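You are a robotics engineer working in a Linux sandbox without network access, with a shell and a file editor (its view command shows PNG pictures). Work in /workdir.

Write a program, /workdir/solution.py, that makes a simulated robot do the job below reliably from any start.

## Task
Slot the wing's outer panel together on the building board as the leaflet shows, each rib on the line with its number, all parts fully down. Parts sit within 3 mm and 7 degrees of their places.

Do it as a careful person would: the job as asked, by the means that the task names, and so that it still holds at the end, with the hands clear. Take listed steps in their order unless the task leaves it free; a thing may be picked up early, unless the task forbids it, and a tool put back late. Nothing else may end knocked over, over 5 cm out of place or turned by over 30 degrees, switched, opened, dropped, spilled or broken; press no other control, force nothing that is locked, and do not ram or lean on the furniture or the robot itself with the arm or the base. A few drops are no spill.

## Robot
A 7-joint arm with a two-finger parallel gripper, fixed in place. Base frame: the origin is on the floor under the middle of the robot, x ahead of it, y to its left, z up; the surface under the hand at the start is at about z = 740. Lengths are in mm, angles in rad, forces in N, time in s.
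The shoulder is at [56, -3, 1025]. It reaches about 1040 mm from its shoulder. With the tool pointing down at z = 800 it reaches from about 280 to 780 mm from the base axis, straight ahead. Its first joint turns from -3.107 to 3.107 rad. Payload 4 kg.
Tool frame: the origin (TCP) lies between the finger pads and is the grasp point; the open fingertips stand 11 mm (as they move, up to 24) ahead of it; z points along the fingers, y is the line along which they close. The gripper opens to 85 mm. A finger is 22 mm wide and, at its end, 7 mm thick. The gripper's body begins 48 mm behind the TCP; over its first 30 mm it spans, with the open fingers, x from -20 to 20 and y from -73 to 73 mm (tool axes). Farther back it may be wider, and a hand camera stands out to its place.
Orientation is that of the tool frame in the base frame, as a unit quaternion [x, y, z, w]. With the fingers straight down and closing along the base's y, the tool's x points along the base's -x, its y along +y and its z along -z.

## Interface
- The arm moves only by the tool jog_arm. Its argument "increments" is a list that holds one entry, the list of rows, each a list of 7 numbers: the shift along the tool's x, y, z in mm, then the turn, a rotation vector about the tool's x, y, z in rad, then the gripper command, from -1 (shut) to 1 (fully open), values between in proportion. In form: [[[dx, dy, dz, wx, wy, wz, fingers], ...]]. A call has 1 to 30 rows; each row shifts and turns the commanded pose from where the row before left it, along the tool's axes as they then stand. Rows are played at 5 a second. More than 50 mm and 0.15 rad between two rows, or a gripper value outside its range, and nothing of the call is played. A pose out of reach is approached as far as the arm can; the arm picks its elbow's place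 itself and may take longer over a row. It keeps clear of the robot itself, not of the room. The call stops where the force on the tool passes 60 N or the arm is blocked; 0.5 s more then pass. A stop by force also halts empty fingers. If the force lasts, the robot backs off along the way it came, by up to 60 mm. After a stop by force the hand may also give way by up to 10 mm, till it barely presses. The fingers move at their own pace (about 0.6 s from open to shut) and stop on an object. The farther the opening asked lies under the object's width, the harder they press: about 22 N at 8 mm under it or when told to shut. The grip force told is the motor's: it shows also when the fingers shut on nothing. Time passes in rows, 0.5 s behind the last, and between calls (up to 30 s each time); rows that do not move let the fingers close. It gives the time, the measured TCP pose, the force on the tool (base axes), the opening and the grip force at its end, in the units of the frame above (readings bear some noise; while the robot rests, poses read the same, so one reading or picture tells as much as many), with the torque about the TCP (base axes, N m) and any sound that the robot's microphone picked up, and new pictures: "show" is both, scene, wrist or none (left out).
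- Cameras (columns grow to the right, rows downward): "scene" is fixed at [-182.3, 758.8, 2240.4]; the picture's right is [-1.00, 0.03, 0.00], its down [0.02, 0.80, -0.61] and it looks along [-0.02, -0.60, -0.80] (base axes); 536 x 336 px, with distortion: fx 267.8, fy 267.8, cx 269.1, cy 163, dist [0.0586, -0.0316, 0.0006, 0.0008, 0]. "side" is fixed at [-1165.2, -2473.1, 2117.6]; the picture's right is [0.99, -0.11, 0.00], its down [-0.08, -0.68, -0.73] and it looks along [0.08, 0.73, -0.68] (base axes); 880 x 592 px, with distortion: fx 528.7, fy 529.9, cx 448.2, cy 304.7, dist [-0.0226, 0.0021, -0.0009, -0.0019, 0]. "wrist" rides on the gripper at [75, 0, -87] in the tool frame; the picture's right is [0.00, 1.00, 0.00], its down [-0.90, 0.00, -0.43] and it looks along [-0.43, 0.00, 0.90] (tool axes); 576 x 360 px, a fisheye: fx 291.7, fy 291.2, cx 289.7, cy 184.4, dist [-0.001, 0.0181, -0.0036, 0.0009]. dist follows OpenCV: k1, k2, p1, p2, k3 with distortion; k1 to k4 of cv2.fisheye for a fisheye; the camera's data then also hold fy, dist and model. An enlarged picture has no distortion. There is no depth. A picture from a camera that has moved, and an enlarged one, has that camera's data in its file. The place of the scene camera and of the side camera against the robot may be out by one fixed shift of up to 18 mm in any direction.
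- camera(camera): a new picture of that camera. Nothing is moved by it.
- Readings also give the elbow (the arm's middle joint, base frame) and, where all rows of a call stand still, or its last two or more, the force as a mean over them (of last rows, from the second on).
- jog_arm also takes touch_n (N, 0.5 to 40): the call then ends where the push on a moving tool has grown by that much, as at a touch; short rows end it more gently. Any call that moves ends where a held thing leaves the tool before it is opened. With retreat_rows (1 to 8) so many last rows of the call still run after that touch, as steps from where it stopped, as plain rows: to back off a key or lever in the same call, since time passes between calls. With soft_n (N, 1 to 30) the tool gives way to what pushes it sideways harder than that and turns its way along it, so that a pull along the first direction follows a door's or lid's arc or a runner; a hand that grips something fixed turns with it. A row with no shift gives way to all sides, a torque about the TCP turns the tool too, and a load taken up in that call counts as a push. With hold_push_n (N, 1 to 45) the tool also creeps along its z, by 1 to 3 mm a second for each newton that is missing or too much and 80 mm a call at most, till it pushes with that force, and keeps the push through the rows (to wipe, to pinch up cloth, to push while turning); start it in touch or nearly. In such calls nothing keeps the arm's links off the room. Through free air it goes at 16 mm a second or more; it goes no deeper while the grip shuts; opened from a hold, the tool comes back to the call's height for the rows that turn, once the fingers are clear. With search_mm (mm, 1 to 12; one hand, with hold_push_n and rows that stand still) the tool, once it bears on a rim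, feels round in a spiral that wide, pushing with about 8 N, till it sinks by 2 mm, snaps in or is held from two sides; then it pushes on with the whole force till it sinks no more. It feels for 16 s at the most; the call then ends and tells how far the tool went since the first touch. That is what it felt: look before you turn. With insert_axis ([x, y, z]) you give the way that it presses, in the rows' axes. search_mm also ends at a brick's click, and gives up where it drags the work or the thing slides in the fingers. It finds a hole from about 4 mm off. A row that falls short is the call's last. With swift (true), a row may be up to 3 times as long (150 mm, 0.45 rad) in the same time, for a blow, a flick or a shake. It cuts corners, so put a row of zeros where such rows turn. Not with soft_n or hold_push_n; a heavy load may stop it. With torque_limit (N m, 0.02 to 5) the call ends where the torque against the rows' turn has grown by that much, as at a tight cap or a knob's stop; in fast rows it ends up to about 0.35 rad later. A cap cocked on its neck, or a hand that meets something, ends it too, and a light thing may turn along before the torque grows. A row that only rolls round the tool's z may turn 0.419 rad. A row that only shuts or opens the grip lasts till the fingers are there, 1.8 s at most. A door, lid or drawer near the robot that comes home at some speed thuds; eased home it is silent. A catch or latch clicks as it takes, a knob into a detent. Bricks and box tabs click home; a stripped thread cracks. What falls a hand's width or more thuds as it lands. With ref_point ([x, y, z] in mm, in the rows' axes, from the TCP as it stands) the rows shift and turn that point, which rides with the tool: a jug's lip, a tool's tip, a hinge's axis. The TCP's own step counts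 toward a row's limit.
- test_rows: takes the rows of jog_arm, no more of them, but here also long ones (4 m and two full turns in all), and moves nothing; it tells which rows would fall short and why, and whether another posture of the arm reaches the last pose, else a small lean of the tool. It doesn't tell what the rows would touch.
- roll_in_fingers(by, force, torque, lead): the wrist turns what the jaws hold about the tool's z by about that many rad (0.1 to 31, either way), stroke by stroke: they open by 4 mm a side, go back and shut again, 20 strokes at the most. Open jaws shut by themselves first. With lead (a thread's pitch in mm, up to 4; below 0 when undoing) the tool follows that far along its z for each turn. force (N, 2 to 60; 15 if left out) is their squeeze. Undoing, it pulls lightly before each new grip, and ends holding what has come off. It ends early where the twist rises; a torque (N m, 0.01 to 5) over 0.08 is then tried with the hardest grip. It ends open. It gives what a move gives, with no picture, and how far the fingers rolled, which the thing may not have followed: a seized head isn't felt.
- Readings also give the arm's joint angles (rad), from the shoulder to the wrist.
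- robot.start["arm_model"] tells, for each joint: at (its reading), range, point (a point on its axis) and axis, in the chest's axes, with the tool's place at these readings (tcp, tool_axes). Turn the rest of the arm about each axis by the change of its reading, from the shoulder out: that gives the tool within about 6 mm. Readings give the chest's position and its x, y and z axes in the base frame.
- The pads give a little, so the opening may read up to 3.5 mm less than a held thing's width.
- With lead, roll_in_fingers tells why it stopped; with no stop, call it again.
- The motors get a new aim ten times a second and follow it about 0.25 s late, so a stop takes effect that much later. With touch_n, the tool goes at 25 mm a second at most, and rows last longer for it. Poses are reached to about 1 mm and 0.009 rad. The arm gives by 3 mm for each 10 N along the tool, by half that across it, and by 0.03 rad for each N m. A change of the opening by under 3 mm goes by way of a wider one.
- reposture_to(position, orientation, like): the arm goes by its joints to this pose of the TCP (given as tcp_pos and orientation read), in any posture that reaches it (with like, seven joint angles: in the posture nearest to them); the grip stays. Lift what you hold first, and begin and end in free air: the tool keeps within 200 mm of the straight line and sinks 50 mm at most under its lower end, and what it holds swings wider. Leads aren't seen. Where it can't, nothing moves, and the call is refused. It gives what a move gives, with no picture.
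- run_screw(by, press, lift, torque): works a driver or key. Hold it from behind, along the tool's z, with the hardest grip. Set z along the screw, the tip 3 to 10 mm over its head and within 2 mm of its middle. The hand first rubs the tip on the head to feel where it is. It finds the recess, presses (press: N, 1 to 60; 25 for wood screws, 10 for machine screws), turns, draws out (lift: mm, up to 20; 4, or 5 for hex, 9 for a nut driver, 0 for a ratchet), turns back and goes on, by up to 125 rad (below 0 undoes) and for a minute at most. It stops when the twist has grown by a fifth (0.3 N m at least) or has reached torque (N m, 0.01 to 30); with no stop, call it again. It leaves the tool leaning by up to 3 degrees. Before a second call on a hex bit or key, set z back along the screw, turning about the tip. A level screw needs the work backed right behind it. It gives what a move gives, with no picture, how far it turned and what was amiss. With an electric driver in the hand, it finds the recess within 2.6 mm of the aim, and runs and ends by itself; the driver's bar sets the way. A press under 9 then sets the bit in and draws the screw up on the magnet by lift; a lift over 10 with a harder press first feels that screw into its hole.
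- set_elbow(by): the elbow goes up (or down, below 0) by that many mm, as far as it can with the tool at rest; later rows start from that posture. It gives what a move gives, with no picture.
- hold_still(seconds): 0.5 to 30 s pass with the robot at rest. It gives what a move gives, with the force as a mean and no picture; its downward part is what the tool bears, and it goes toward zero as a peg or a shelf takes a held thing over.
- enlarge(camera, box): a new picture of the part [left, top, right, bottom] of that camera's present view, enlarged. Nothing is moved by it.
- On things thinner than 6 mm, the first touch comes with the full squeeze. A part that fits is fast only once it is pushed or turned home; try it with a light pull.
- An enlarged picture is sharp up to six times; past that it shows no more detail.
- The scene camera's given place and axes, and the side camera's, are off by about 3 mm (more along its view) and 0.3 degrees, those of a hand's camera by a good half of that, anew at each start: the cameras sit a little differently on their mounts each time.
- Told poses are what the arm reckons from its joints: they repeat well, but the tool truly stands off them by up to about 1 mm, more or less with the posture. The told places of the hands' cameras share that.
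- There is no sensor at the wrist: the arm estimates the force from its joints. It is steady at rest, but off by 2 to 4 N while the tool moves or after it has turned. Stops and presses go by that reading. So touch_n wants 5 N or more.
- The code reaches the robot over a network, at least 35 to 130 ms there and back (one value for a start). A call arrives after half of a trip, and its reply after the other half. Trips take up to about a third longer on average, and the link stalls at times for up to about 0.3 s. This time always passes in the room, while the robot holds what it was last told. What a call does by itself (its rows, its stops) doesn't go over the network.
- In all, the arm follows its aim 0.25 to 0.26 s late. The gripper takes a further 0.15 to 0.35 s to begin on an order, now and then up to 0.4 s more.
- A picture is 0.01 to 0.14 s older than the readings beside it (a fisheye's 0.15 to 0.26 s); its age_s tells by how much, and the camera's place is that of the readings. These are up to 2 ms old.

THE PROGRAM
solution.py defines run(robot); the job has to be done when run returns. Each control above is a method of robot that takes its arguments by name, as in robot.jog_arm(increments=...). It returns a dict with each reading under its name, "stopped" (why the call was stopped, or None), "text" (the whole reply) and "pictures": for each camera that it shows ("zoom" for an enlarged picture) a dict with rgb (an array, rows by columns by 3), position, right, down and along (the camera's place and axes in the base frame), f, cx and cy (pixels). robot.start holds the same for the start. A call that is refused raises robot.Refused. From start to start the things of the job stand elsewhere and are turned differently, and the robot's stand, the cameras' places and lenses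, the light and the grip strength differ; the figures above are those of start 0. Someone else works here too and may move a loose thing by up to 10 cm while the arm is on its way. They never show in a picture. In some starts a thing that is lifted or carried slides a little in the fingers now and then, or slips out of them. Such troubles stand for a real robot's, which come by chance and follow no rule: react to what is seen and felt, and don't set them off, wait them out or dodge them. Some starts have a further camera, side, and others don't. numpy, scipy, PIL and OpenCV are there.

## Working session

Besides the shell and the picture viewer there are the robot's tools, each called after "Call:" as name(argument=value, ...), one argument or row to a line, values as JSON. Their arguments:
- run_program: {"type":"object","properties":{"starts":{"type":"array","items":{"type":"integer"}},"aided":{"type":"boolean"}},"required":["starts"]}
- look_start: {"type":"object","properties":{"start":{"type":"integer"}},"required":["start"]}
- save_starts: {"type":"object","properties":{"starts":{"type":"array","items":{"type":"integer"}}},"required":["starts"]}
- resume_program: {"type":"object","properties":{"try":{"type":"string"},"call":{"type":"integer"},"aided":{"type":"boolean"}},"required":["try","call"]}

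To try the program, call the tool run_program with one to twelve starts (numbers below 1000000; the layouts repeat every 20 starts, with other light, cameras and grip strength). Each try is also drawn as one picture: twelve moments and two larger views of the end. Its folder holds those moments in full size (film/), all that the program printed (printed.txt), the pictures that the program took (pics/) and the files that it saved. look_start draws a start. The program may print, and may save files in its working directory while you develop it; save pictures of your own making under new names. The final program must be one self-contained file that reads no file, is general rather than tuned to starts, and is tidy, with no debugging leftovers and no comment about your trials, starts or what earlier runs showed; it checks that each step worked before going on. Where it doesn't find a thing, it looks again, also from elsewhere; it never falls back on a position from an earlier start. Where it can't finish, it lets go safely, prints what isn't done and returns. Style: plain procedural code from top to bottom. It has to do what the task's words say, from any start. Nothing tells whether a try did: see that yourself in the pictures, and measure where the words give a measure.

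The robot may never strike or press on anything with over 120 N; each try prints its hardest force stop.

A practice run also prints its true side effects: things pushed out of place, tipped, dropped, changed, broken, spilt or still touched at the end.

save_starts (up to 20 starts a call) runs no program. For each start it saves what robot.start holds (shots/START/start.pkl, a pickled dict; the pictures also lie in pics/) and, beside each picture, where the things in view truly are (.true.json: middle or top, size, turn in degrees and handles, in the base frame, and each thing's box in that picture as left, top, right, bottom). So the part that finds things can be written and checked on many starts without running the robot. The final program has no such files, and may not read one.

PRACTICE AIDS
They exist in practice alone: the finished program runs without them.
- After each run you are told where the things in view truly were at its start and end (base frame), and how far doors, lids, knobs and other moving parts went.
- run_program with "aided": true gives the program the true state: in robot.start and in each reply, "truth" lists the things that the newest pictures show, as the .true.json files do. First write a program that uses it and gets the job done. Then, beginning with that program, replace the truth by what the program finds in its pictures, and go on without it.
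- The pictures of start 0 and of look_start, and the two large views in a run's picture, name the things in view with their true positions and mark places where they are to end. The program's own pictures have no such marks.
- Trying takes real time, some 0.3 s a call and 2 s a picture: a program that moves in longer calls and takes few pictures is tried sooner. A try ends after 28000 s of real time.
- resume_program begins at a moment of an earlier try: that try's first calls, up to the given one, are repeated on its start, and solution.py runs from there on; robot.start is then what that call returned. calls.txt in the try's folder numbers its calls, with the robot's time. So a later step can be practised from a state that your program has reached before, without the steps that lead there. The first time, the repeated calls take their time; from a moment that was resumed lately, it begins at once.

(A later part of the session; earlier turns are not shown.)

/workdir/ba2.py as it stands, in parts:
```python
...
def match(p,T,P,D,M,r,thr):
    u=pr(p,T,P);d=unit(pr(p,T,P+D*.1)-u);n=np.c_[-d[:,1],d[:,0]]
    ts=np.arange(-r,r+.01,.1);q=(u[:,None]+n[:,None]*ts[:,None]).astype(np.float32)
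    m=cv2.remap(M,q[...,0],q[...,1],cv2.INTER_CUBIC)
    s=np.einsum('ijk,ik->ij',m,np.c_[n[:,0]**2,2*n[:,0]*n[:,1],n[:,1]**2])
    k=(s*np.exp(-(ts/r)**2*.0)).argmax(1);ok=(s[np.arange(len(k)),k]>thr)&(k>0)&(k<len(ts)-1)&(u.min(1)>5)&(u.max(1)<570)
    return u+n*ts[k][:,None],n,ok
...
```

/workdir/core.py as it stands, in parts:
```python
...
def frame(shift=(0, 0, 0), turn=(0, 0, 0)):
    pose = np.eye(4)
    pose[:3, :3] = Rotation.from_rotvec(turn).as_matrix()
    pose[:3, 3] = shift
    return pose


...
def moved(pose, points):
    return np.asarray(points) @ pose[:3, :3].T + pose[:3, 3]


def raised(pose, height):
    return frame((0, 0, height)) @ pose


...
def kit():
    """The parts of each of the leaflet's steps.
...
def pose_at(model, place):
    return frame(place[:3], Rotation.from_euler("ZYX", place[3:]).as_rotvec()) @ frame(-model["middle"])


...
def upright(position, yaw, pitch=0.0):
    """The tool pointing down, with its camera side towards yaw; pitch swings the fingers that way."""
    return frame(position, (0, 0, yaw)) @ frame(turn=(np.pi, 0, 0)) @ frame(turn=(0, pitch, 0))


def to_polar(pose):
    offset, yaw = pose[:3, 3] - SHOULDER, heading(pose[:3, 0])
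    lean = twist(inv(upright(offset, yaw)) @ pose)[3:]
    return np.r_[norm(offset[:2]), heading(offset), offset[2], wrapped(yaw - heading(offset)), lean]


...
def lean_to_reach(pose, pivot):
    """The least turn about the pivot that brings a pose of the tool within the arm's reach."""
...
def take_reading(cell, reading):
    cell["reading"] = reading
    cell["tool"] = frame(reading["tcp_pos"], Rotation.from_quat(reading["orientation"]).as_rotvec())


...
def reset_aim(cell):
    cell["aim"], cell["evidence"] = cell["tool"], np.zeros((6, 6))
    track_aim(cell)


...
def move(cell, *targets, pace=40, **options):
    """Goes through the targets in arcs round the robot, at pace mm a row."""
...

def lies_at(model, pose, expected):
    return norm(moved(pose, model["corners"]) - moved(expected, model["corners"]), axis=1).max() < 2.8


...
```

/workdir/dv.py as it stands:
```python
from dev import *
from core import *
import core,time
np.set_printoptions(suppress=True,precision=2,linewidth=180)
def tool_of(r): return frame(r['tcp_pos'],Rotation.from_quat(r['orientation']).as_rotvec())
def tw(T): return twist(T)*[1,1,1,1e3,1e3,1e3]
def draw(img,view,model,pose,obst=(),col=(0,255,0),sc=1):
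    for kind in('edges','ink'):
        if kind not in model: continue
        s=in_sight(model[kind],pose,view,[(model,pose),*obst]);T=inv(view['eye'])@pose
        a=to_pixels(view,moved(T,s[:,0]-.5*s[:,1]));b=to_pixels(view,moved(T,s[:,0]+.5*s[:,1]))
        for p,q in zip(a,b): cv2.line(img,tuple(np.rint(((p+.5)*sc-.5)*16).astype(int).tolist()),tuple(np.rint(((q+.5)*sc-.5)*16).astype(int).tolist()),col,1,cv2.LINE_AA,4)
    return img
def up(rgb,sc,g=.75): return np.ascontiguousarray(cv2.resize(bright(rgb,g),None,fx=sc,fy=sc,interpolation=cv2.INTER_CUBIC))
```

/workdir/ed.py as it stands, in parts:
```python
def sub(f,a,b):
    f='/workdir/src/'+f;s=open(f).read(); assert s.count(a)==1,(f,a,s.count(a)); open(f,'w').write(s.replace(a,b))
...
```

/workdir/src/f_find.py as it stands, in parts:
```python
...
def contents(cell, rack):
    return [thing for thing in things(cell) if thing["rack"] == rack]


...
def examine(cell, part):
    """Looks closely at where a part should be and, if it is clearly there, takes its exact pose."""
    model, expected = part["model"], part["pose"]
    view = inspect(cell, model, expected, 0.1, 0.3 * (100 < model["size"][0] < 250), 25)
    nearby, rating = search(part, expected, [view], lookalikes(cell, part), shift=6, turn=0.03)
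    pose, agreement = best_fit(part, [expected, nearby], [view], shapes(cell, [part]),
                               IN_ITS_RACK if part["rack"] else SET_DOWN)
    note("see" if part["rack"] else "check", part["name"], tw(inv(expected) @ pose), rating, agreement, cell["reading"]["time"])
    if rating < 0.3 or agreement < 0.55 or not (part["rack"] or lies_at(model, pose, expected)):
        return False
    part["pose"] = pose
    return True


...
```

```bash
cd /workdir && cat nt.sh && ./nt.sh 015_start51 38 90 | cut -c1-220 | head -120; ls runs/015_start51 runs | head -30
```

```text
#!/bin/bash
# nt.sh run [from] [to]
grep -v "locate\| down \|\] lens\|\] board\|^  \|^Trace\|^Timeout\|^$\|\] site\|\] held" runs/$1/notes.txt | sed -E 's/ +/ /g; s/\[ /[/g; s/stopped in row [0-9]+: the force on the tool changed by as much a/touch/; s/\.0([],) ])/\1/g; s/ \{\}//' | awk -v a=${2:-0} -v b=${3:-9999} '{n=substr($1,2)+0; if(n>=a&&n<=b) print}' | cut -c1-${4:-170}
[38] seated rib 4 0.1
[39] check rib 4 [-0.3 -0.7 -0.5 -6.4 -9.8 -2.1] 0.48 0.9 382.3
[40] see rib 5 [-0.1 -0.8 0.3 -0.6 -0.7 0.4] 0.71 0.89 387.5
[40] grasp [-1.1 0.1 0.3] 0 [25. 0. 8. 0.] 9
[40] EVENT 397.1 stopped in row 7: the held thing left the tool; the commande [654, 371.8, 845.1] 0 [-4.8, 2.6, -0.3]
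[40] SHORT [62.9 380.9 -14.4 1.3 19. -26.8]
[40] TROUBLE rib 5 lost 397.1 [654, 371.8, 845.1] 0.0
[40] TRUTH [('wing rib', [769, 215, 741], -30, 90)]
[40] SHORT [-0.9 2.9 0.1 -6.4 -1.3 3.3]
[41] check rib 5 [-13.6 -3. 0.1 1.2 -5.9 47.3] 0.09 0.12 401.7
[44] study rib 5 [2.7 10.7 12.5 11.8 12. 9.7 9.7]
[44] TROUBLE rib 5 not there 409.8 [616.6, 329.9, 875.1] 0.0
[44] TRUTH [('wing rib', [769, 215, 741], -30, 90)]
[45] hunt rib 5 [639.2 395.8 760.6 -32.5 -14.9 -118.9] 0.23
[48] study rib 5 [11.2 15.6 17.3 17.2 14.8 14.2 15.4]
[48] hunt rib 5 [507.9 441.4 756.4 -134.6 -1.6 -21. ] 0.39
[51] study rib 5 [8.1 9.4 5.9 6.1 9.8 5.7 5.9]
[55] hunt rib 5 [748.6 213.4 771.6 44.5 9.7 -2.1] 0.33
[58] study rib 5 [11.2 28.5 90.2 36.2 25.8 30.2 39.2]
[58] studied [770.2 214.9 741.2 48.4 -0.1 90.3] 0.81 496.7
[58] SHORT [-0.2 0.3 -4.6 6.1 0.5 -2.2]
[58] grasp [0.4 1.1 -5.5] -2 [25. -1.6 14.5 -1.6] 35.02
[58] missed 35.5
[58] SHORT [-0.1 -0.4 3. -2.1 -0.5 3. ]
[59] check rib 5 [0. 0. -0.1 -4.8 0.8 6.5] 1.16 0.83 523.0
[59] SHORT [0.2 0.2 -3.5 -1.1 -0.8 -1. ]
[59] grasp [0.6 0.5 -4.9] -2 [25. -1.5 14.5 -1.6] 35.0
[59] missed 18.9
[59] SHORT [-0.4 -0.4 2.7 4. -1.3 3.5]
[60] check rib 5 [1.4 0.1 5.1 5.7 -29. 1.9] 0.7 0.77 536.2
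[63] study rib 5 [19.7 27.3 98.9 40.3 28.9 29.3 41.7]
[63] studied [775.3 211.8 741. 46.7 -0.1 91. ] 0.75 543.9
[63] SHORT [0.5 0.1 -4.8 2.2 -1.3 0.9]
[63] grasp [0.7 0.1 -6. ] -2 [25. -1.8 14.5 -1.6] 35.05
[63] missed 35.5
[63] SHORT [-0.6 -0.4 3.1 -2. -0.3 -0.9]
[64] check rib 5 [-0.1 0.5 0.2 -5.9 4.5 5.1] 0.96 0.77 561.9
[65] see rib 6 [1.6 -8.9 0.2 -3. -0.5 -3.3] 0.69 0.88 565.2
[65] grasp [0.1 0.8 -0.2] 0.62 [30. 0.6 18.4 -0.1] 13.11
[66] seated rib 6 0.29
[67] check rib 6 [0.5 -0.4 -0.4 7. -7.9 5.1] 0.44 0.83 590.7
[68] see rib 7 [1.9 -11.1 0.3 0.4 -0.6 -0.7] 0.67 0.85 595.7
[68] grasp [0.6 -0.1 -0.8] -2 [25. -0. 8. -0.] 9.01
[69] seated rib 7 0.67
[70] check rib 7 [1.1 0.3 0.2 10.2 -1.5 -4.2] 0.44 0.86 620.7
[71] see rib 8 [1.6 -11.2 0.2 -0.8 -0.3 -0.4] 0.36 0.9 624.2
[71] grasp [0.4 -0.6 0.4] -2 [25. 0. 8. 0.] 9.02
[72] seated rib 8 -0.55
[73] check rib 8 [1.3 -0. -0.2 -2. -0.6 -4.7] 0.39 0.87 646.8
[74] see rib 9 [1.8 -10.7 0.3 -0.7 -0.6 -0.6] 0.63 0.87 650.8
[74] grasp [-0.1 0.1 0.4] -2 [25. 0. 8. 0.] 9.02
[75] seated rib 9 -0.44
[76] check rib 9 [0.9 0.2 -0.1 -0.9 -2.6 -6.2] 0.47 0.85 677.0
[77] see rib 10 [1.9 -11.1 0.1 0.7 -0.6 -0.3] 0.75 0.9 680.4
[77] grasp [0.1 -0.4 0.3] -2 [25. -0. 8. -0.] 9.02
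[78] seated rib 10 0.29
[79] check rib 10 [-0. -0.4 -0.4 -0.2 -4.5 -3.5] 0.41 0.84 704.5
[80] check rib 5 [0.5 -0.2 1.4 -0.9 -2. 5.2] 1.07 0.7 708.8
[80] SHORT [0.4 0.3 -4.5 5. 2.3 1. ]
[80] grasp [0.9 0.4 -5.5] -2 [25. -1.7 14.5 -1.6] 35.03
[80] missed 35.5
[80] SHORT [-0.3 -0.3 3. -1.7 -3.7 0.3]
[81] check rib 5 [-0.1 0.2 0.1 -4.5 1.4 1.6] 1.11 0.78 719.0
[81] SHORT [-0.1 0.2 -3.4 5.6 2.1 -1. ]
[81] grasp [0.5 0.6 -5.1] -2 [25. -1.6 14.5 -1.6] 35.02
[81] missed 35.5
[82] check rib 5 [0.2 -0.3 0. -5.2 0.4 0.9] 0.83 0.75 728.9
[82] SHORT [0. 0.3 -3.9 3.9 -2.5 0.6]
[82] grasp [0.8 0.4 -5. ] -2 [25. -1.5 14.5 -1.6] 35.0
[82] missed 35.5
[82] SHORT [-0.2 -0.2 3. -1.2 1. -0.6]
[83] check rib 5 [-0.2 0.1 0.2 0.1 0.4 0.2] 1.17 0.79 739.0
[83] SHORT [0.2 0.3 -3.6 0.5 1.9 -0.5]
[83] grasp [0.6 0.4 -4.8] -2 [25. -1.5 14.5 -1.6] 35.0
[83] missed 19.6
[83] SHORT [-0.1 -0.3 2.9 -1.3 -3.4 -0.4]
[84] check rib 5 [1.6 -0.1 5.9 9.8 -14.7 2.7] 1.12 0.79 751.9
[87] study rib 5 [17. 26.8 100.8 42.6 28. 30.1 39.2]
[87] studied [782.4 207.9 741. 45.9 -0.1 90.9] 0.79 759.7
[87] cpu 121.76
runs:
002_start0
003_start0
004_start0
005_start0
006_start0
007_start1
007_start10
007_start12
007_start14
007_start16
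007_start19
007_start2
007_start3
007_start6
007_start7
007_start8
007_start9
008_start0
009_start0
010_start1
010_start10
010_start11
010_start12
010_start2
010_start3
010_start4
010_start5
010_start6
010_start7
```

```bash
cd /workdir && cat rd.py; cat show.py; python3 show.py 3 0.6 1 015_start51:56-61
```

```text
from dv import *
import sys
R=pickle.load(open(f'runs/{sys.argv[1]}/read.pkl','rb'));a,b=map(float,sys.argv[2:4]);last=None
for t,T,q,g,f,x in R:
    if a<t<b and (last is None or abs(np.subtract(q,last)).max()>float(sys.argv[4]) or x): print(t,to_polar(T)[[0,1,2,3,5]].round(2).tolist(),np.round(q,2).tolist(),g,x[:200]);last=q
from dv import *
import sys
K={p['name']:p for p in sum(kit(),[])};K['board']={'model':building_board(),'paint':RED}
def load(run):
    P,F=pickle.load(open(f'runs/{run}/log.pkl','rb'));return P,F
def getview(e):
    p={**e['pic'],'rgb':cv2.imdecode(e['pic']['rgb'],1)}
    v=make_view(p,e['eye'],e['white'],[(hand_shape(e['gap']),e['tool'])]);v['rgb']=p['rgb'];v['tool']=e['tool'];return v
if __name__=='__main__':
    # show.py cols scale overlay run:n,n,n run:n ...
    c=int(sys.argv[1]);sc=float(sys.argv[2]);ov=int(sys.argv[3]);ims=[];lab=[]
    import glob
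    for a in sys.argv[4:]:
        run,ns=a.split(':');P,F=load(run)
        for n in [m for x in ns.split(',') for m in (range(int(x.split('-')[0]),int(x.split('-')[-1])+1))]:
            if n>=len(P): continue
            v=getview(P[n]);im=up(v['rgb'],sc,.85)
            for m,name,p0,p1,q in F:
                if m==n and name and ov: draw(im,v,K[name]['model'],p1,sc=sc,col=(0,255,0) if name!='board' else (255,0,255))
            ims.append(im);lab.append(f'{run[9:]}:{n}')
    mont(ims,c,labels=lab)
```

View /workdir/pics/a.png

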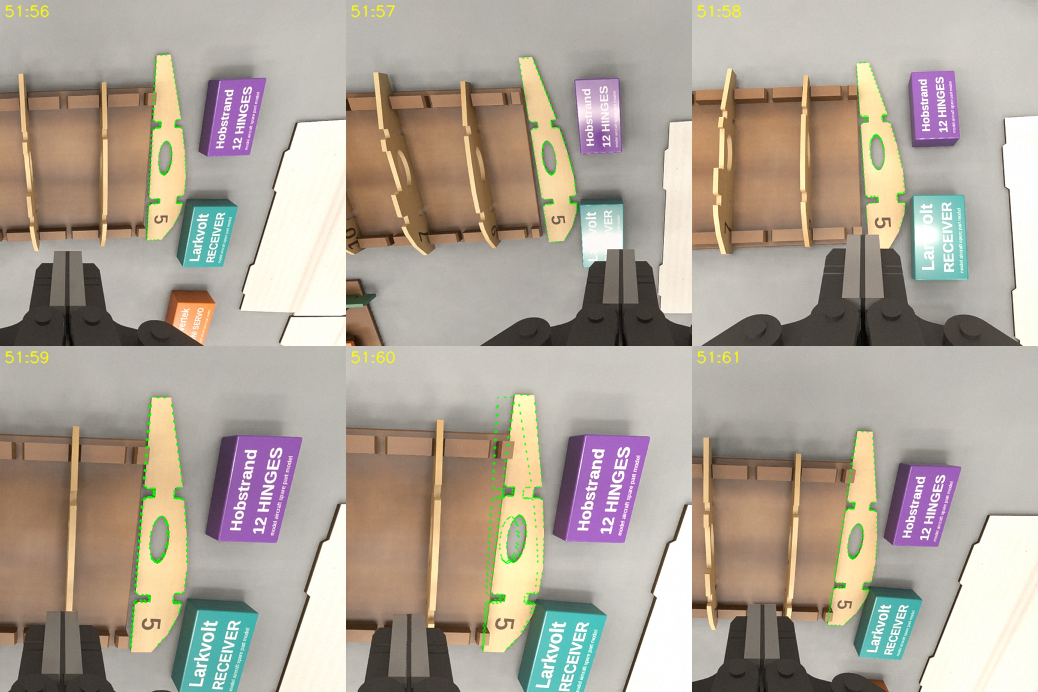

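```bash
cd /workdir && cat build.sh; grep -n "" runs/015_start51/calls.txt | awk -F'[ :]+' '{print}' | sed -n '1,3p'; grep -n " 49[0-9]\.\| 50[0-9]\.\| 51[0-5]\." runs/015_start51/calls.txt | cut -c1-150 | head -30
```

```text
#!/bin/bash
cd /workdir; cat src/[a-y]_*.py > core.py; cat src/[a-z]_*.py > solution.py
cat >> core.py <<'F'
def tw(T): return twist(T)*[1,1,1,1e3,1e3,1e3]
def note(*a): print(*[round(float(x),2) if isinstance(x,(float,np.floating)) else x for x in a])
F
python3 -c "import core"
1:1 5.5 s jog_arm
2:2 7.8 s reposture_to
3:3 10.6 s jog_arm
284:284 491.2 s jog_arm
285:285 491.9 s enlarge
286:286 493.8 s jog_arm
287:287 494.6 s enlarge
288:288 496.7 s jog_arm
289:289 497.4 s enlarge
290:290 507.0 s jog_arm
291:291 509.2 s jog_arm
292:292 510.3 s jog_arm
293:293 511.8 s jog_arm
294:294 514.0 s jog_arm
```

```bash
cd /workdir && cp solution.py keep_015.py && cp -r src src_015 && cat core.py > solution.py && cat >> solution.py <<'F'
np.set_printoptions(suppress=True,precision=2,linewidth=200)
def run(robot):
    steps = kit()
    cell = {"robot": robot, "gap": 0, "load": 0, "lens error": np.eye(4), "parts": sum(steps, [])}
    take_reading(cell, robot.start); reset_aim(cell)
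    part=cell['parts'][8];m=part['model']
    pose=pose_at(m,(770.2,214.9,741.2,np.radians(48.4),0,np.pi/2))
    def truth(tag):
        r=robot.camera(camera='scene')
        print(tag,[(t['name'],t['centre'],t['yaw'],t['tilt']) for t in r.get('truth',[]) if t['tilt']>30 or 'rack' in t['name']],cell['reading']['tcp_pos'],cell['reading']['contact_force'],cell['reading']['torque'])
    truth('start')
    p=moved(pose,(15,0,14));p[2]=743
    away=pose[:3,2]
    tgt=upright(p+(0,0,24.3),np.radians(48.4));tgt=lean_to_reach(raised(tgt,30),p)@tgt
    print('lean',to_polar(tgt))
    move(cell,raised(tgt,25),gap=0,rest=2)
    for depth,d in ((2,8),(2,-8),(2,-10),(2,10)):
        move(cell,raised(tgt,-depth),pace=5);truth('down')
        tgt=frame(d*away)@tgt
        move(cell,raised(tgt,-depth),pace=4);truth('drag %d'%d)
        move(cell,raised(tgt,15),pace=5)
F
```

```text
(no output)
```

Call:
resume_program(
  try="015_start51",
  call=289,
  aided=true,
)

```text
start 51: the program ran to its end; ended at 519 s after 22 calls; force stops 0; side effects: none; picture: runs/016_start51/film.png
truly, at the start (base frame, mm): main spar middle [192.0, 422.0, 761.0], turned -44.0 degrees; thin spar cap middle [208.0, 438.0, 754.0], turned -44.0 degrees; leading edge middle [223.0, 454.0, 758.0], turned -44.0 degrees; rear spar middle [240.0, 472.0, 758.0], turned -44.0 degrees; trailing edge middle [259.0, 492.0, 757.0], turned -44.0 degrees; top spar middle [278.0, 512.0, 755.0], turned -44.0 degrees; wing rib middle [565.0, 406.0, 761.0], turned -43.0 degrees; wing rib middle [583.0, 383.0, 761.0], turned -43.0 degrees; wing rib middle [609.0, 370.0, 761.0], turned -43.0 degrees; wing rib middle [625.0, 347.0, 761.0], turned -43.0 degrees; wing rib middle [643.0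, 324.0, 761.0], turned -43.0 degrees; wing rib middle [668.0, 311.0, 761.0], turned -43.0 degrees; wing rib middle [686.0, 288.0, 761.0], turned -43.0 degrees; wing rib middle [710.0, 273.0, 761.0], turned -43.0 degrees; wing rib middle [725.0, 248.0, 761.0], turned -43.0 degrees; wing rib middle [748.0, 232.0, 761.0], turned -43.0 degrees
truly, at the end (base frame, mm): main spar middle [343.0, 588.0, 764.0], turned -45.0 degrees; thin spar cap middle [208.0, 438.0, 754.0], turned -43.0 degrees; leading edge middle [313.0, 559.0, 761.0], turned -43.0 degrees; rear spar middle [387.0, 632.0, 761.0], turned -45.0 degrees; trailing edge middle [428.0, 672.0, 760.0], turned -50.0 degrees; top spar middle [279.0, 513.0, 755.0], turned -43.0 degrees; wing rib middle [326.0, 657.0, 769.0], turned -45.0 degrees; wing rib middle [581.0, 386.0, 761.0], turned -43.0 degrees; wing rib middle [244.0, 744.0, 769.0], turned -45.0 degrees; wing rib middle [623.0, 349.0, 761.0], turned -43.0 degrees; wing rib middle [640.0, 327.0, 761.0], turned -43.0 degrees; wing rib middle [299.0, 686.0, 769.0], turned -45.0 degrees; wing rib middle [683.0, 291.0, 761.0], turned -43.0 degrees; wing rib middle [272.0, 715.0, 769.0], turned -45.0 degrees; wing rib middle [722.0, 251.0, 761.0], turned -43.0 degrees; wing rib middle [769.0, 213.0, 741.0], turned -46.0 degrees
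start [('wing rib', [769.0, 215.0, 741.0], -30.0, 90)] [694.6, 160.2, 881.5] [-3.4, -2.2, -0.9] [0.52, -0.68, -0.11]
lean [ 723.96    0.28 -257.7     0.57   -0.01    0.01    0.  ]
down [('wing rib', [769.0, 215.0, 741.0], 95.0, 90)] [756.3, 199.2, 766.6] [-3.4, -0.4, -1.0] [0.1, -0.55, 0.03]
drag 8 [('wing rib', [773.0, 212.0, 741.0], 123.0, 90)] [761.3, 195.4, 766.6] [-3.0, -1.6, 2.8] [0.19, -0.33, -0.08]
down [('wing rib', [773.0, 212.0, 741.0], 123.0, 90)] [761.7, 195.2, 766.7] [-2.0, -1.2, 2.1] [0.04, -0.27, -0.06]
drag -8 [('wing rib', [768.0, 216.0, 741.0], 116.0, 90)] [755.9, 199.4, 766.7] [-0.7, -1.4, 1.2] [0.08, -0.35, 0.03]
down [('wing rib', [767.0, 216.0, 741.0], 124.0, 90)] [756.6, 199.3, 766.6] [-2.3, 0.1, 3.3] [-0.03, -0.32, -0.02]
drag -10 [('wing rib', [763.0, 219.0, 741.0], 51.0, 90)] [749.2, 205.3, 766.6] [0.4, -1.1, 1.4] [0.14, -0.25, 0.01]
down [('wing rib', [763.0, 219.0, 741.0], 53.0, 90)] [748.4, 207.0, 766.6] [-2.1, -0.1, 3.8] [0.01, -0.27, 0.07]
drag 10 [('wing rib', [770.0, 214.0, 741.0], 101.0, 90)] [755.9, 199.8, 766.6] [-2.6, 0.5, 6.8] [-0.03, -0.11, 0.06]
```

```bash
cd /workdir && ./build.sh && python3 dr.py 013 | cut -c1-260 | head -50; python3 show.py 2 0.9 0 015_start51:10,45
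```

```text
== 013_start0
   [15]rib 5: DROP [19]none hunt0.67 [26]none hunt0.73 [29]none hunt0.68 [32]none hunt0.68 [39]none hunt0.66 [42]none hunt0.68 [45]none => rib 5 not foundTraceback (most recent call last):
  File "/workdir/dr.py", line 18, in <module>
    if k=='grasp' and tr: v=nums(B[1]);o.append(f'G(short{-nums(B[0])[2]:.1f} c{r.split("]")[1].split()[0]} x{v[0]:.0f} z{v[2]:.0f} sk{v[3]})')
                                 ~^^^
IndexError: list index out of range
```

View /workdir/pics/a.png

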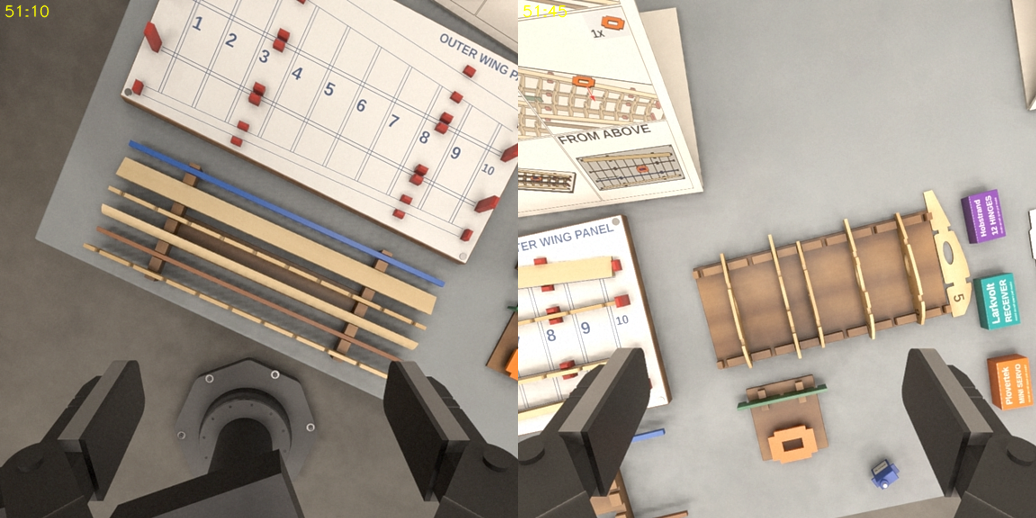

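```bash
cd /workdir && for r in runs/0{07,08,09,10,11,12,15}_start*; do grep -H -A4 "left the tool" $r/notes.txt 2>/dev/null | grep "left the tool\|TRUTH" | sed -E 's/runs\///; s/\/notes.txt//; s/ +/ /g; s/stopped in//; s/the held thing left the tool; the commande//' | cut -c1-150; done; grep -h "review" runs/015_start*/notes.txt | awk '{print $(NF-1), $NF, $3,$4}' | sort -n | head -12;  grep -h "review" runs/015_start*/notes.txt | grep -c False; grep -h review runs/015_start17/notes.txt | sed -E 's/ +/ /g'
```

```text
010_start1:[21] EVENT 243.0  row 4: d pose is now the measured one [300.7, 460.3, 792.0] 0.0 [0.9, 1.9, -0.1] {}
010_start1:[21] lifted 0.0 20.8  row 4: d pose is now the measured one
010_start1:[21] TROUBLE trailing edge lost in lift 243.0 [300.7, 460.3, 792.0] [300.16 459.42 752.43 0. -0. -0.75] "time: 243.0\ntcp_pos: [300.7, 460.
010_start1-[22] TRUTH [('main spar', [378.0, 554.0, 764.0], -45.0, 0), ('thin spar cap', [257.0, 414.0, 754.0], -43.0, 0), ('leading edge', [349.0, 52
010_start10:[21] EVENT 264.9  row 3: d pose is now the measured one [182.7, 510.2, 788.6] 0.0 [0.9, -2.6, 0.4] {}
010_start10:[21] lifted 0.0 28.0  row 3: d pose is now the measured one
010_start10:[21] TROUBLE trailing edge lost in lift 264.9 [182.7, 510.2, 788.6] [182.01 509.74 752.28 -0. 0. -0.75] "time: 264.9\ntcp_pos: [182.7, 510
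010_start10-[22] TRUTH [('main spar', [273.0, 589.0, 764.0], -45.0, 0), ('thin spar cap', [139.0, 465.0, 754.0], -43.0, 0), ('leading edge', [243.0, 5
010_start11:[34] EVENT 506.8  row 7: d pose is now the measured one [475.1, 515.2, 844.5] 0.0 [-0.5, 6.5, -0.9] {}
010_start11:[34] carried 0.0  row 7: d pose is now the measured one
010_start11:[34] TROUBLE rib 4 lost in carry 506.8 [475.1, 515.2, 844.5] [538.81 380.08 745.52 -0. -0. 0.82] "time: 506.8\ntcp_pos: [475.1, 515.2, 844
010_start11-[35] TRUTH [('main spar', [343.0, 589.0, 764.0], -45.0, 0), ('thin spar cap', [219.0, 450.0, 754.0], -43.0, 0), ('leading edge', [320.0, 5
010_start11:[42] EVENT 648.5  row 14: d pose is now the measured one [404.0, 561.6, 828.4] 0.0 [2.1, 4.9, -1.9] {}
010_start11:[42] carried 0.0  row 14: d pose is now the measured one
010_start11:[42] TROUBLE rib 7 lost in carry 648.5 [404.0, 561.6, 828.4] [668.58 258.3 745.37 0.01 0. 0.84] "time: 648.5\ntcp_pos: [404.0, 561.6, 828.
010_start11-[43] TRUTH [('main spar', [343.0, 590.0, 764.0], -45.0, 3), ('thin spar cap', [219.0, 450.0, 754.0], -43.0, 0), ('leading edge', [318.0, 5
010_start6:[22] EVENT 254.8  row 1: d pose is now the measured one [319.8, 641.0, 788.5] 0.0 [-1.4, 2.2, -0.6] {}
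010_start7:[21] EVENT 268.2  row 4: d pose is now the measured one [301.5, 477.5, 794.9] 0.0 [-0.8, 1.9, -1.8] {}
010_start7:[21] lifted 0.0 27.2  row 4: d pose is now the measured one
010_start7:[21] TROUBLE trailing edge lost in lift 268.2 [301.5, 477.5, 794.9] [301.04 477.15 752.05 -0. 0. -0.79] "time: 268.2\ntcp_pos: [301.5, 477.
010_start7-[22] TRUTH [('main spar', [378.0, 554.0, 764.0], -45.0, 0), ('thin spar cap', [255.0, 432.0, 754.0], -45.0, 0), ('leading edge', [347.0, 52
010_start9:[22] EVENT 283.9  row 4: d pose is now the measured one [229.9, 477.5, 793.3] 0.0 [0.1, 0.4, -0.6] {}
010_start9:[22] lifted 0.0 20.6  row 4: d pose is now the measured one
010_start9:[22] TROUBLE trailing edge lost in lift 283.9 [229.9, 477.5, 793.3] [230.12 476.44 752. -0. 0. -0.79] "time: 283.9\ntcp_pos: [229.9, 477.5,
010_start9-[23] TRUTH [('main spar', [308.0, 554.0, 764.0], -45.0, 0), ('thin spar cap', [183.0, 432.0, 754.0], -45.0, 0), ('leading edge', [200.0, 44
011_start19:[27] EVENT 435.1  row 3:  [623.5, 99.6, 787.4] 28.2 [0.2, -0.6, -0.8] {}
011_start19:[100] EVENT 2256.1  row 2:  [536.2, 205.7, 832.2] 0.0 [-0.2, -0.7, -0.4] {}
011_start19:[149] EVENT 3581.3  row 3:  [524.9, 116.7, 844.4] 0.0 [0.4, -0.6, 0.9] {}
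011_start19:[198] EVENT 4903.7  row 4:  [520.9, 33.1, 831.9] 0.0 [0.0, -0.9, 0.8] {}
011_start9:[26] EVENT 256.4  row 3:  [243.1, 490.3, 848.5] 12.2 [-1.6, -3.2, -1.1] {}
011_start9:[35] EVENT 368.4  row 3:  [643.6, 292.5, 834.8] 0.0 [0.1, 1.9, 0.3] {}
015_start15:[67] EVENT 588.8  row 8:  [421.8, 380.9, 845.0] 1.9 [1.7, 0.6, -0.7] {}
015_start15-[67] TRUTH []
015_start37:[24] EVENT 195.1  row 7:  [394.5, 476.1, 845.8] 12.1 [0.0, 0.1, 0.2] {}
015_start37-[24] TRUTH [('trailing edge', [373.0, 458.0, 775.0], -83.0, 8)]
015_start37:[32] EVENT 239.8  row 17: the held thing left the tool; the command [325.3, 409.8, 845.5] 12.1 [1.9, 2.3, -1.1] {}
015_start51:[40] EVENT 397.1  row 7:  [654.0, 371.8, 845.1] 0.0 [-4.8, 2.6, -0.3] {}
015_start51-[40] TRUTH [('wing rib', [769.0, 215.0, 741.0], -30.0, 90)]
015_start9:[45] EVENT 403.4  row 13: the held thing left the tool; the command [395.5, 494.2, 844.1] 0.0 [-3.7, 0.5, -0.3] {}
015_start9-[45] TRUTH []
0.39 True main spar
0.42 True main spar
0.49 False main spar
0.51 True main spar
0.51 True servo [-0.5
0.53 True servo [
0.54 True servo [-1.2
0.54 True servo [-1.3
0.55 True main spar
0.55 True rear spar
0.56 True main spar
0.56 True rib 10
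8
[76] review main spar [ 0.4 1. -0.4 30.5 2.5 -1. ] 0.51 True
[76] review rear spar [ 0.1 -0.6 -0.5 -188.7 -1.1 -0.3] 0.59 True
[76] review leading edge [ 0.2 -0.6 -0.4 -25.2 0.1 0.3] 0.82 True
[76] review trailing edge [-0.6 0.4 -0.2 8.1 -1.8 -0.8] 0.83 True
[76] review rib 1 [ 0.2 0.3 -0.6 23.9 3.1 2.1] 0.78 True
[76] review rib 2 [ 0.4 -0.3 -0.7 4. -2.4 4.7] 0.77 True
[76] review rib 3 [ 0.6 -0.8 -0.3 -17.8 -0.3 3.7] 0.79 True
[76] review rib 4 [ 0.6 -0.8 -0.2 -19.8 1.5 4.5] 0.79 True
[76] review rib 5 [ 0.6 -0.6 -0.2 -10.3 1.4 3.7] 0.78 True
[76] review rib 6 [ 0.7 -0.2 -0.3 0.9 1.3 0.1] 0.73 True
[76] review rib 7 [ 1. -0.3 -0.2 -4.5 3.6 -1.3] 0.78 True
[76] review rib 8 [ 0.6 0.1 0.3 11.9 2.3 -2.4] 0.89 True
[76] review rib 9 [ 1.6 -0.5 0.2 0.1 -6.5 4.6] 0.77 True
[76] review rib 10 [ 1.4 -0.4 0.8 -7.3 -12.5 4.4] 0.74 True
[76] review brace [ 0.7 0.4 -0.4 -4.1 -1.4 6.1] 0.77 True
[76] review servo tray [ 0.5 0.7 -0.3 -15. -5.3 -2.3] 0.86 True
[76] review servo [ 0.1 0.4 -1.2 -5.6 -0.2 -1.6] 0.53 True
[76] review top spar [-0.5 0.2 -0.8 5.4 0.3 1.3] 0.83 True
[76] review thin spar cap [ -1. -0.1 0.4 -101. -1. -1.9] 0.84 True
```

```bash
cd /workdir && grep -H "review" runs/015_start*/notes.txt | grep False | sed -E 's/ +/ /g; s/runs.015_//; s/.notes.txt//'; grep -H "studied" runs/015_start{9,15,37}/notes.txt | sed -E 's/ +/ /g; s/runs.015_//; s/.notes.txt//'; python3 - <<'F'
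import re,glob,numpy as np
np.set_printoptions(suppress=True,precision=1,linewidth=200)
for kind in ('review','check'):
  D={}
  for f in glob.glob('/workdir/runs/015_start*/notes.txt'):
    last={}
    for l in open(f):
        m=re.match(r'\[\d+\] '+kind+r' (.*?) \[(.*?)\] ([\d.]+) (\S+)',l)
        if m: last[m[1]]=list(map(float,m[2].split()))+[float(m[3 if kind=='review' else 4])*100]
    for k,v in last.items(): D.setdefault(re.sub(r'rib \d+','rib',k),[]).append(v)
  print(kind)
  for k,v in D.items(): v=np.array(v);print(k.ljust(14),v.min(0),v.max(0))
F
```

```text
start11:[87] review rear spar [ 0.5 -0.7 -1. -58. 12.2 4.9] 0.67 False
start18:[76] review rear spar [ -0.3 -0.5 -0.5 182.7 -6.8 3.1] 0.59 False
start19:[75] review rear spar [ -0.2 -0.8 -0.9 -45.6 9.2 2.3] 0.58 False
start29:[75] review rear spar [ -0.4 -1.8 2.1 -123.2 1.3 -0.6] 0.68 False
start31:[75] review rear spar [ 0.9 -1.1 1. 72. -12.9 -3.4] 0.57 False
start35:[77] review rear spar [ 0.1 -0.3 -0.6 135.7 13.3 0.4] 0.61 False
start35:[77] review rib 1 [ 0.9 0.3 0.7 5.3 -15.7 -5.1] 0.75 False
start9:[84] review main spar [ 0.7 0.5 -1.1 64.6 14.3 -5.9] 0.49 False
start9:[53] studied [533.8 423.9 754.7 46.9 -0.1 0.1] 0.86 436.9
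start15:[29] studied [427.2 672. 760.1 -50.2 -0. -0.4] 0.75 208.6
start15:[75] studied [418.8 316.9 756.2 -86.6 1.2 -0.1] 0.71 630.0
start37:[32] studied [373.3 458.5 774.8 96.9 -5. 25.1] 0.91 222.5
start37:[36] studied [ 335.2 394. 770. -176.1 3.8 -2.7] 0.99 253.7
review
main spar      [-0.4  0.3 -1.4 26.9 -5.1 -5.9 39. ] [  0.7   1.8   0.2 114.9  14.3   2.8  65. ]
rear spar      [  -0.6   -1.8   -1.4 -188.7  -12.9   -3.4   55. ] [  0.9   0.3   2.1 182.7  13.3   4.9  72. ]
leading edge   [  -0.5   -2.3   -0.4 -163.1   -1.5   -2.6   68. ] [  1.3  -0.2   0.5 -15.7   4.2   0.9  87. ]
trailing edge  [-0.9 -0.2 -0.6 -0.4 -2.4 -1.6 78. ] [ 1.1  0.5  0.8  8.1  3.5  1.9 87. ]
rib            [ -0.3  -2.   -1.3 -53.7 -18.6  -8.1  56. ] [ 2.   1.8  1.  30.   8.5  9.2 91. ]
brace          [-0.8 -0.2 -0.4 -5.2 -4.7 -5.2 77. ] [ 0.7  1.   0.8  4.   7.5  6.1 90. ]
servo tray     [ -1.5  -0.3  -0.3 -15.  -10.3  -5.2  80. ] [ 0.5  1.5  0.1 12.7 -0.3  4.1 87. ]
servo          [ -1.3  -0.6  -1.3  -5.6 -11.1  -1.7  51. ] [ 0.4  2.4  0.5 81.   5.5  0.7 77. ]
top spar       [ -0.7  -1.4  -0.8 -95.7  -2.2  -3.7  82. ] [  0.9   1.    0.3 103.5   5.8   1.8  94. ]
thin spar cap  [  -1.    -0.8    0.4 -140.6   -1.9   -3.2   81. ] [  0.6   0.6   1.7 -60.1   2.7   2.5  88. ]
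check
main spar      [ -0.9  -0.6  -1.  -29.3  -3.7  -1.3  64. ] [ 0.8  1.5 -0.1 49.8  1.8  1.3 73. ]
rear spar      [-1.1 -0.2 -0.9 -1.6 -3.9  0.2 59. ] [ 0.4  0.8 -0.3 32.8 -0.5  2.2 73. ]
leading edge   [ -0.2  -0.3  -0.6 -13.1  -2.6  -2.7  71. ] [ 0.2  1.3  0.3 35.4  3.2  1.2 97. ]
trailing edge  [ -0.2  -1.2  -0.5 -18.3  -6.6  -2.6  60. ] [ 0.5  1.9  0.4 -4.5  5.5  2.3 96. ]
rib            [ -0.7  -1.7  -0.9 -13.1 -14.7  -6.2  77. ] [ 1.6  1.2  5.9 17.5  2.6  7.6 96. ]
brace          [-0.7 -0.4 -0.5 -1.7 -2.1 -5.4 93. ] [  0.9   1.4   0.2   1.8   3.1   3.3 100. ]
servo tray     [-0.8 -0.5 -0.1 -5.4  1.1 -3.7 94. ] [  0.8   0.9   0.5  11.1   7.3   3.4 100. ]
servo          [ -1.1  -1.1  -0.9 -18.7 -14.8 -14.8  57. ] [ 0.5  1.5  0.  20.1 -1.3 10.6 93. ]
top spar       [-0.2 -1.2 -0.9 -4.9 -2.6 -4.3 68. ] [ 0.2  1.  -0.3  2.1  3.   4.8 71. ]
thin spar cap  [-0.2 -0.7 -0.3 -8.7 -2.8 -3.3 70. ] [ 0.2  0.6  0.  -0.3  3.9  4.  80. ]
```

```bash
cd /workdir && python3 - <<'F'
import re,glob,numpy as np
np.set_printoptions(suppress=True,precision=1,linewidth=200)
D={}
for f in glob.glob('/workdir/runs/01[25]_start*/notes.txt'):
    if '51' in f: continue
    for l in open(f):
        m=re.match(r'\[\d+\] see (.*?) \[(.*?)\] ([\d.]+) (\S+)',l)
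        if m: D.setdefault(re.sub(r'rib \d+','rib',m[1]),[]).append(list(map(float,m[2].split()))+[float(m[3])*100,float(m[4])*100])
for k,v in D.items(): v=np.array(v);print(k.ljust(14),len(v),v.min(0),v.max(0))
F
grep -h "\] see" runs/010_start*/notes.txt | sed -E 's/\[ +/[/; s/ +/ /g' | awk -F'[][]' '{split($4,a," "); if (a[1]^2+a[2]^2>25) print}' | cut -c1-120 | head -20
```

```text
main spar      13 [-0.4 -0.4 -0.3 -4.1 -0.7 -0.1 54.  72. ] [ 0.6  0.4  0.3  1.6 -0.3  0.7 69.  77. ]
rear spar      13 [-0.6 -0.4 -0.3 -2.5 -1.1 -0.6 61.  68. ] [ 0.4  1.1  0.1  1.5 -0.4  3.4 83.  79. ]
leading edge   13 [-0.4 -0.7 -0.2 -7.6 -0.2 -2.4 89.  96. ] [  0.8   1.2   0.3   0.6   0.1   3.9 113.   98. ]
trailing edge  13 [-0.5 -1.1 -0.4 -5.4 -0.3 -2.2 33.  99. ] [  0.9   1.2   0.3  -1.3   0.2   4.3 115.  100. ]
rib            111 [ -0.6  -3.4  -0.3  -5.5  -0.6 -32.7  61.   46. ] [ 1.   7.2  0.5  2.7  0.4  3.6 84.  95. ]
brace          11 [-0.5 -0.3 -0.2 -3.8 -0.2 -0.6 87.  94. ] [  0.5   0.5   0.3   3.1   0.2   0.8 111.   99. ]
servo tray     11 [ -1.  -11.9  -0.5  -2.   -0.4  -3.5 104.   91. ] [  1.3   1.4   0.1   0.5   0.3  53.7 127.   96. ]
servo          11 [ -0.9  -0.5  -0.3 -12.6  -0.2 -13.7  63.   65. ] [ 4.1  0.7  0.1  8.6  0.2 13.8 75.  91. ]
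top spar       11 [-0.6 -2.1 -0.4  2.6 -0.2 -3.4 85.  82. ] [  0.7   1.4  -0.1   3.4   0.2   5.3 102.   97. ]
thin spar cap  11 [-0.3 -2.1 -0.3  2.9 -0.2 -5.4 96.  86. ] [  0.7   2.5   0.3   5.4   0.1   5.2 114.   97. ]
[67] see top spar [-0.93 15.67 -0.3 -1.11 0. 5.28] 0.88 0.74
[70] see thin spar cap [-1.07 15.28 -0.06 0.66 -0.09 5.93] 1.04 0.84
[67] see top spar [-1.46 16.1 -0.34 -0.73 0.15 0.2 ] 0.89 0.72
[70] see thin spar cap [-1.99 16.66 -0.22 1.78 0.06 0.03] 0.95 0.88
[42] see rib 7 [-0.32 -9.55 -0.18 8.29 0.09 23.56] 0.52 0.51
[44] see rib 8 [-4.41 -9.8 -0.32 2.71 0.12 31.31] 0.32 0.41
[47] see rib 9 [1.28 -8.26 -0.21 2.36 -0.04 28.26] 0.74 0.88
[50] see rib 10 [-1.73 -7.58 -0.19 2.01 -0.12 29.11] 0.76 0.92
[65] see top spar [-1.04 18.03 -0.08 1.59 -0.35 14.06] 0.45 0.76
[68] see thin spar cap [0.58 18.09 0.33 3.46 0.73 11.5 ] 0.34 0.93
[39] see rib 6 [0.36 5.52 0.26 -1.38 -0.07 -8.17] 0.72 0.9
[42] see rib 7 [0.14 5.88 0.22 -0.54 -0.04 -3.5 ] 0.72 0.86
[45] see rib 8 [0.31 6.26 0.28 -1.04 -0.18 -6.29] 0.71 0.9
[48] see rib 9 [0.08 6.34 0.21 -1.07 -0.06 -4.31] 0.7 0.92
[51] see rib 10 [-0.31 6.63 0.26 -2.01 -0.22 -2.3 ] 0.7 0.92
[67] see top spar [-1.45 15.88 -0.42 -1.37 -0.02 9.94] 0.95 0.74
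[70] see thin spar cap [-0.13 15.86 -0.12 2.49 -0.24 8.43] 0.93 0.91
[51] see rib 10 [0.54 -5.14 -0.12 0.49 0.15 -9.99] 0.76 0.86
[69] see top spar [-0.71 12.99 -0.1 -1.03 0.01 -3.32] 1.01 0.74
[72] see thin spar cap [-1.02 12.57 0.14 2.25 -0.03 -2.87] 0.99 0.88
```

```bash
cd /workdir && grep -H "\] see" runs/01[25]_start*/notes.txt | sed -E 's/\[ +/[/; s/ +/ /g; s/runs.//; s/.notes.txt//' | awk -F'[][]' '{split($4,a," "); if (a[1]^2+a[2]^2>9) print}' | cut -c1-120 | grep -v start51
cat ed.py
python3 - <<'F'
import sys;sys.path.insert(0,'/workdir')
from ed import *
sub('f_find','''def lies_at(model, pose, expected):
    return norm(moved(pose, model["corners"]) - moved(expected, model["corners"]), axis=1).max() < 2.8
''','''def lies_at(model, pose, expected, tolerance=2.8):
    return norm(moved(pose, model["corners"]) - moved(expected, model["corners"]), axis=1).max() < tolerance
''') if False else None
F
```

```text
015_start11:[39] see rib 5 [-0.2 6.9 0. -5.5 0. -32.7] 0.65 0.46 329.1
015_start11:[42] see rib 5 [0.4 4.3 -0. -4.9 -0.1 -32.1] 0.61 0.49 340.2
015_start17:[49] see rib 8 [-0.1 -3.3 0.3 -0.9 -0. 2.5] 0.72 0.89 448.1
015_start17:[52] see rib 9 [0.5 -3.4 0.2 -0.7 -0.1 2.1] 0.75 0.87 473.2
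015_start17:[55] see rib 10 [0.1 -3.4 0.2 -0.6 -0.1 3.6] 0.77 0.9 498.7
015_start18:[39] see rib 5 [0.3 3.8 0.2 1.6 -0. -0.5] 0.76 0.92 330.2
015_start18:[42] see rib 6 [-0.2 4.8 0.2 -1.3 -0.2 2.1] 0.75 0.94 356.6
015_start18:[45] see rib 7 [-0.4 6.5 0.2 2.3 0.1 -2.1] 0.76 0.89 383.4
015_start18:[48] see rib 8 [0. 6.7 0.2 0.4 0.2 -2.9] 0.77 0.92 409.6
015_start18:[52] see rib 9 [-0.5 7.2 0.2 0.1 0.1 -3.3] 0.76 0.92 460.6
015_start18:[55] see rib 10 [-0.3 7. 0.3 0.6 0.1 -4.7] 0.77 0.94 491.2
015_start19:[39] see rib 5 [-0.5 3.8 0.4 0.1 -0.1 -5.9] 0.77 0.9 320.6
015_start19:[42] see rib 6 [0.4 4.5 0.3 -2.2 -0.3 -5.5] 0.75 0.89 350.8
015_start19:[45] see rib 7 [0.2 4.9 0.2 0.6 -0.2 -6.5] 0.75 0.88 377.8
015_start19:[48] see rib 8 [1. 6. 0.2 -0.5 -0.2 -6.8] 0.74 0.88 404.8
015_start19:[51] see rib 9 [-0.2 6.1 0.4 -1. -0.3 -7.1] 0.74 0.88 431.1
015_start19:[54] see rib 10 [0.5 6.5 0.2 0.3 -0.2 -8.5] 0.75 0.89 457.8
015_start35:[62] see servo tray [1.3 -11.9 -0.3 -2. -0.3 53.7] 1.16 0.91 549.5
015_start49:[63] see servo [4.1 -0.1 0.1 -12.6 -0.2 13.6] 0.69 0.91 537.9
def sub(f,a,b):
    f='/workdir/src/'+f;s=open(f).read(); assert s.count(a)==1,(f,a,s.count(a)); open(f,'w').write(s.replace(a,b))
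def between(f,a,b,new):
    f='/workdir/src/'+f;s=open(f).read(); i=s.index(a); j=s.index(b,i) if b else len(s); open(f,'w').write(s[:i]+new+s[j:])
```

```bash
cd /workdir && ./nt.sh 015_start35 56 63; python3 show.py 3 0.6 1 015_start35:12,13,59,62
```

```text
[56] check rib 10 [-0.1 -0.2 -0.3 -0.5 0.1 0.2] 0.76 0.89 487.9
[56] grasp [0.2 -0.4 0.4] -2 [25. 0. 8. 0.] 9.09
[57] seated rib 10 0.31
[58] check rib 10 [0.2 -0.4 -0.1 -1.3 -2.6 -2. ] 0.47 0.93 510.2
[59] see brace [-0.2 -0.3 -0.1 -2.2 0.1 -0.5] 0.98 0.98 514.4
[59] grasp [0.1 -0.2 -0.4] 0 [-20. 0. 7. 0.] 9
[60] seated brace 0.21
[61] check brace [0.7 0.5 -0.2 1.3 -1.8 1.5] 0.86 0.93 539.5
[62] see servo tray [1.3 -11.9 -0.3 -2. -0.3 53.7] 1.16 0.91 549.5
[62] grasp [-0.4 -0.1 0.7] 0 [0. 0. -4. 0.] 44
[63] seated servo tray 0.54
```

View /workdir/pics/a.png

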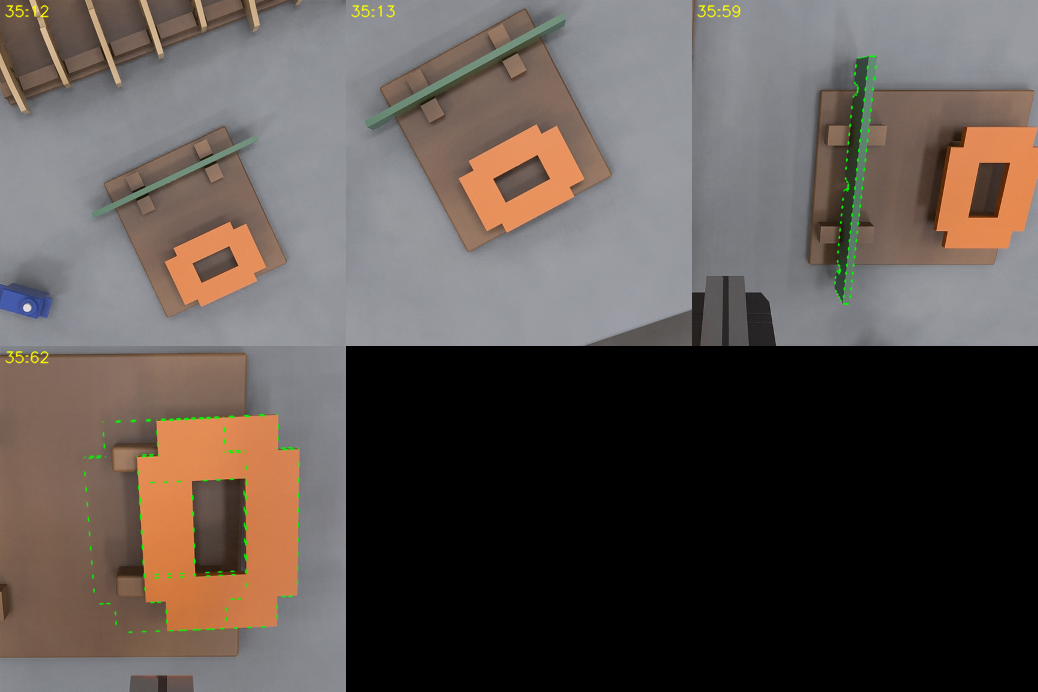

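```bash
cd /workdir && ./nt.sh 015_start35 54 55; python3 - <<'F'
from ed import *
sub('f_find.py','''def lies_at(model, pose, expected):
    return norm(moved(pose, model["corners"]) - moved(expected, model["corners"]), axis=1).max() < 2.8
''','''def lies_at(model, pose, expected, slack=2.8):
    return norm(moved(pose, model["corners"]) - moved(expected, model["corners"]), axis=1).max() < slack
''')
sub('f_find.py','''    if rating < 0.3 or agreement < 0.55 or not (part["rack"] or lies_at(model, pose, expected)):
        return False
    part["pose"] = pose
''','''    slack = {None: 2.8, "ribs": 8}.get(part["rack"], 30)  # a rib that is farther off may be its neighbour
    if rating < 0.3 or agreement < 0.55 or not lies_at(model, pose, expected, slack):
        return False
    drift = frame((moved(pose, model["middle"]) - moved(expected, model["middle"])) * (1, 1, 0))
    for mate in contents(cell, part["rack"]) if part["rack"] else []:  # the racks slide easily
        mate["pose"] = drift @ mate["pose"]
    part["pose"] = pose
''')
F
```

```text
[54] check rib 9 [0. -0.3 -0.1 -1.1 -10.2 3.4] 0.46 0.88 472.2
[55] see rib 10 [-0.1 -1.1 0.4 -2.4 -0. 0.9] 0.76 0.92 475.6
[55] grasp [-0.4 -0. 0.6] 0 [25. 0. 8. 0.] 9
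[55] TROUBLE rib 10 lost 483.4 [639.8, 323.9, 808.7] 0.0
[55] TRUTH []
```

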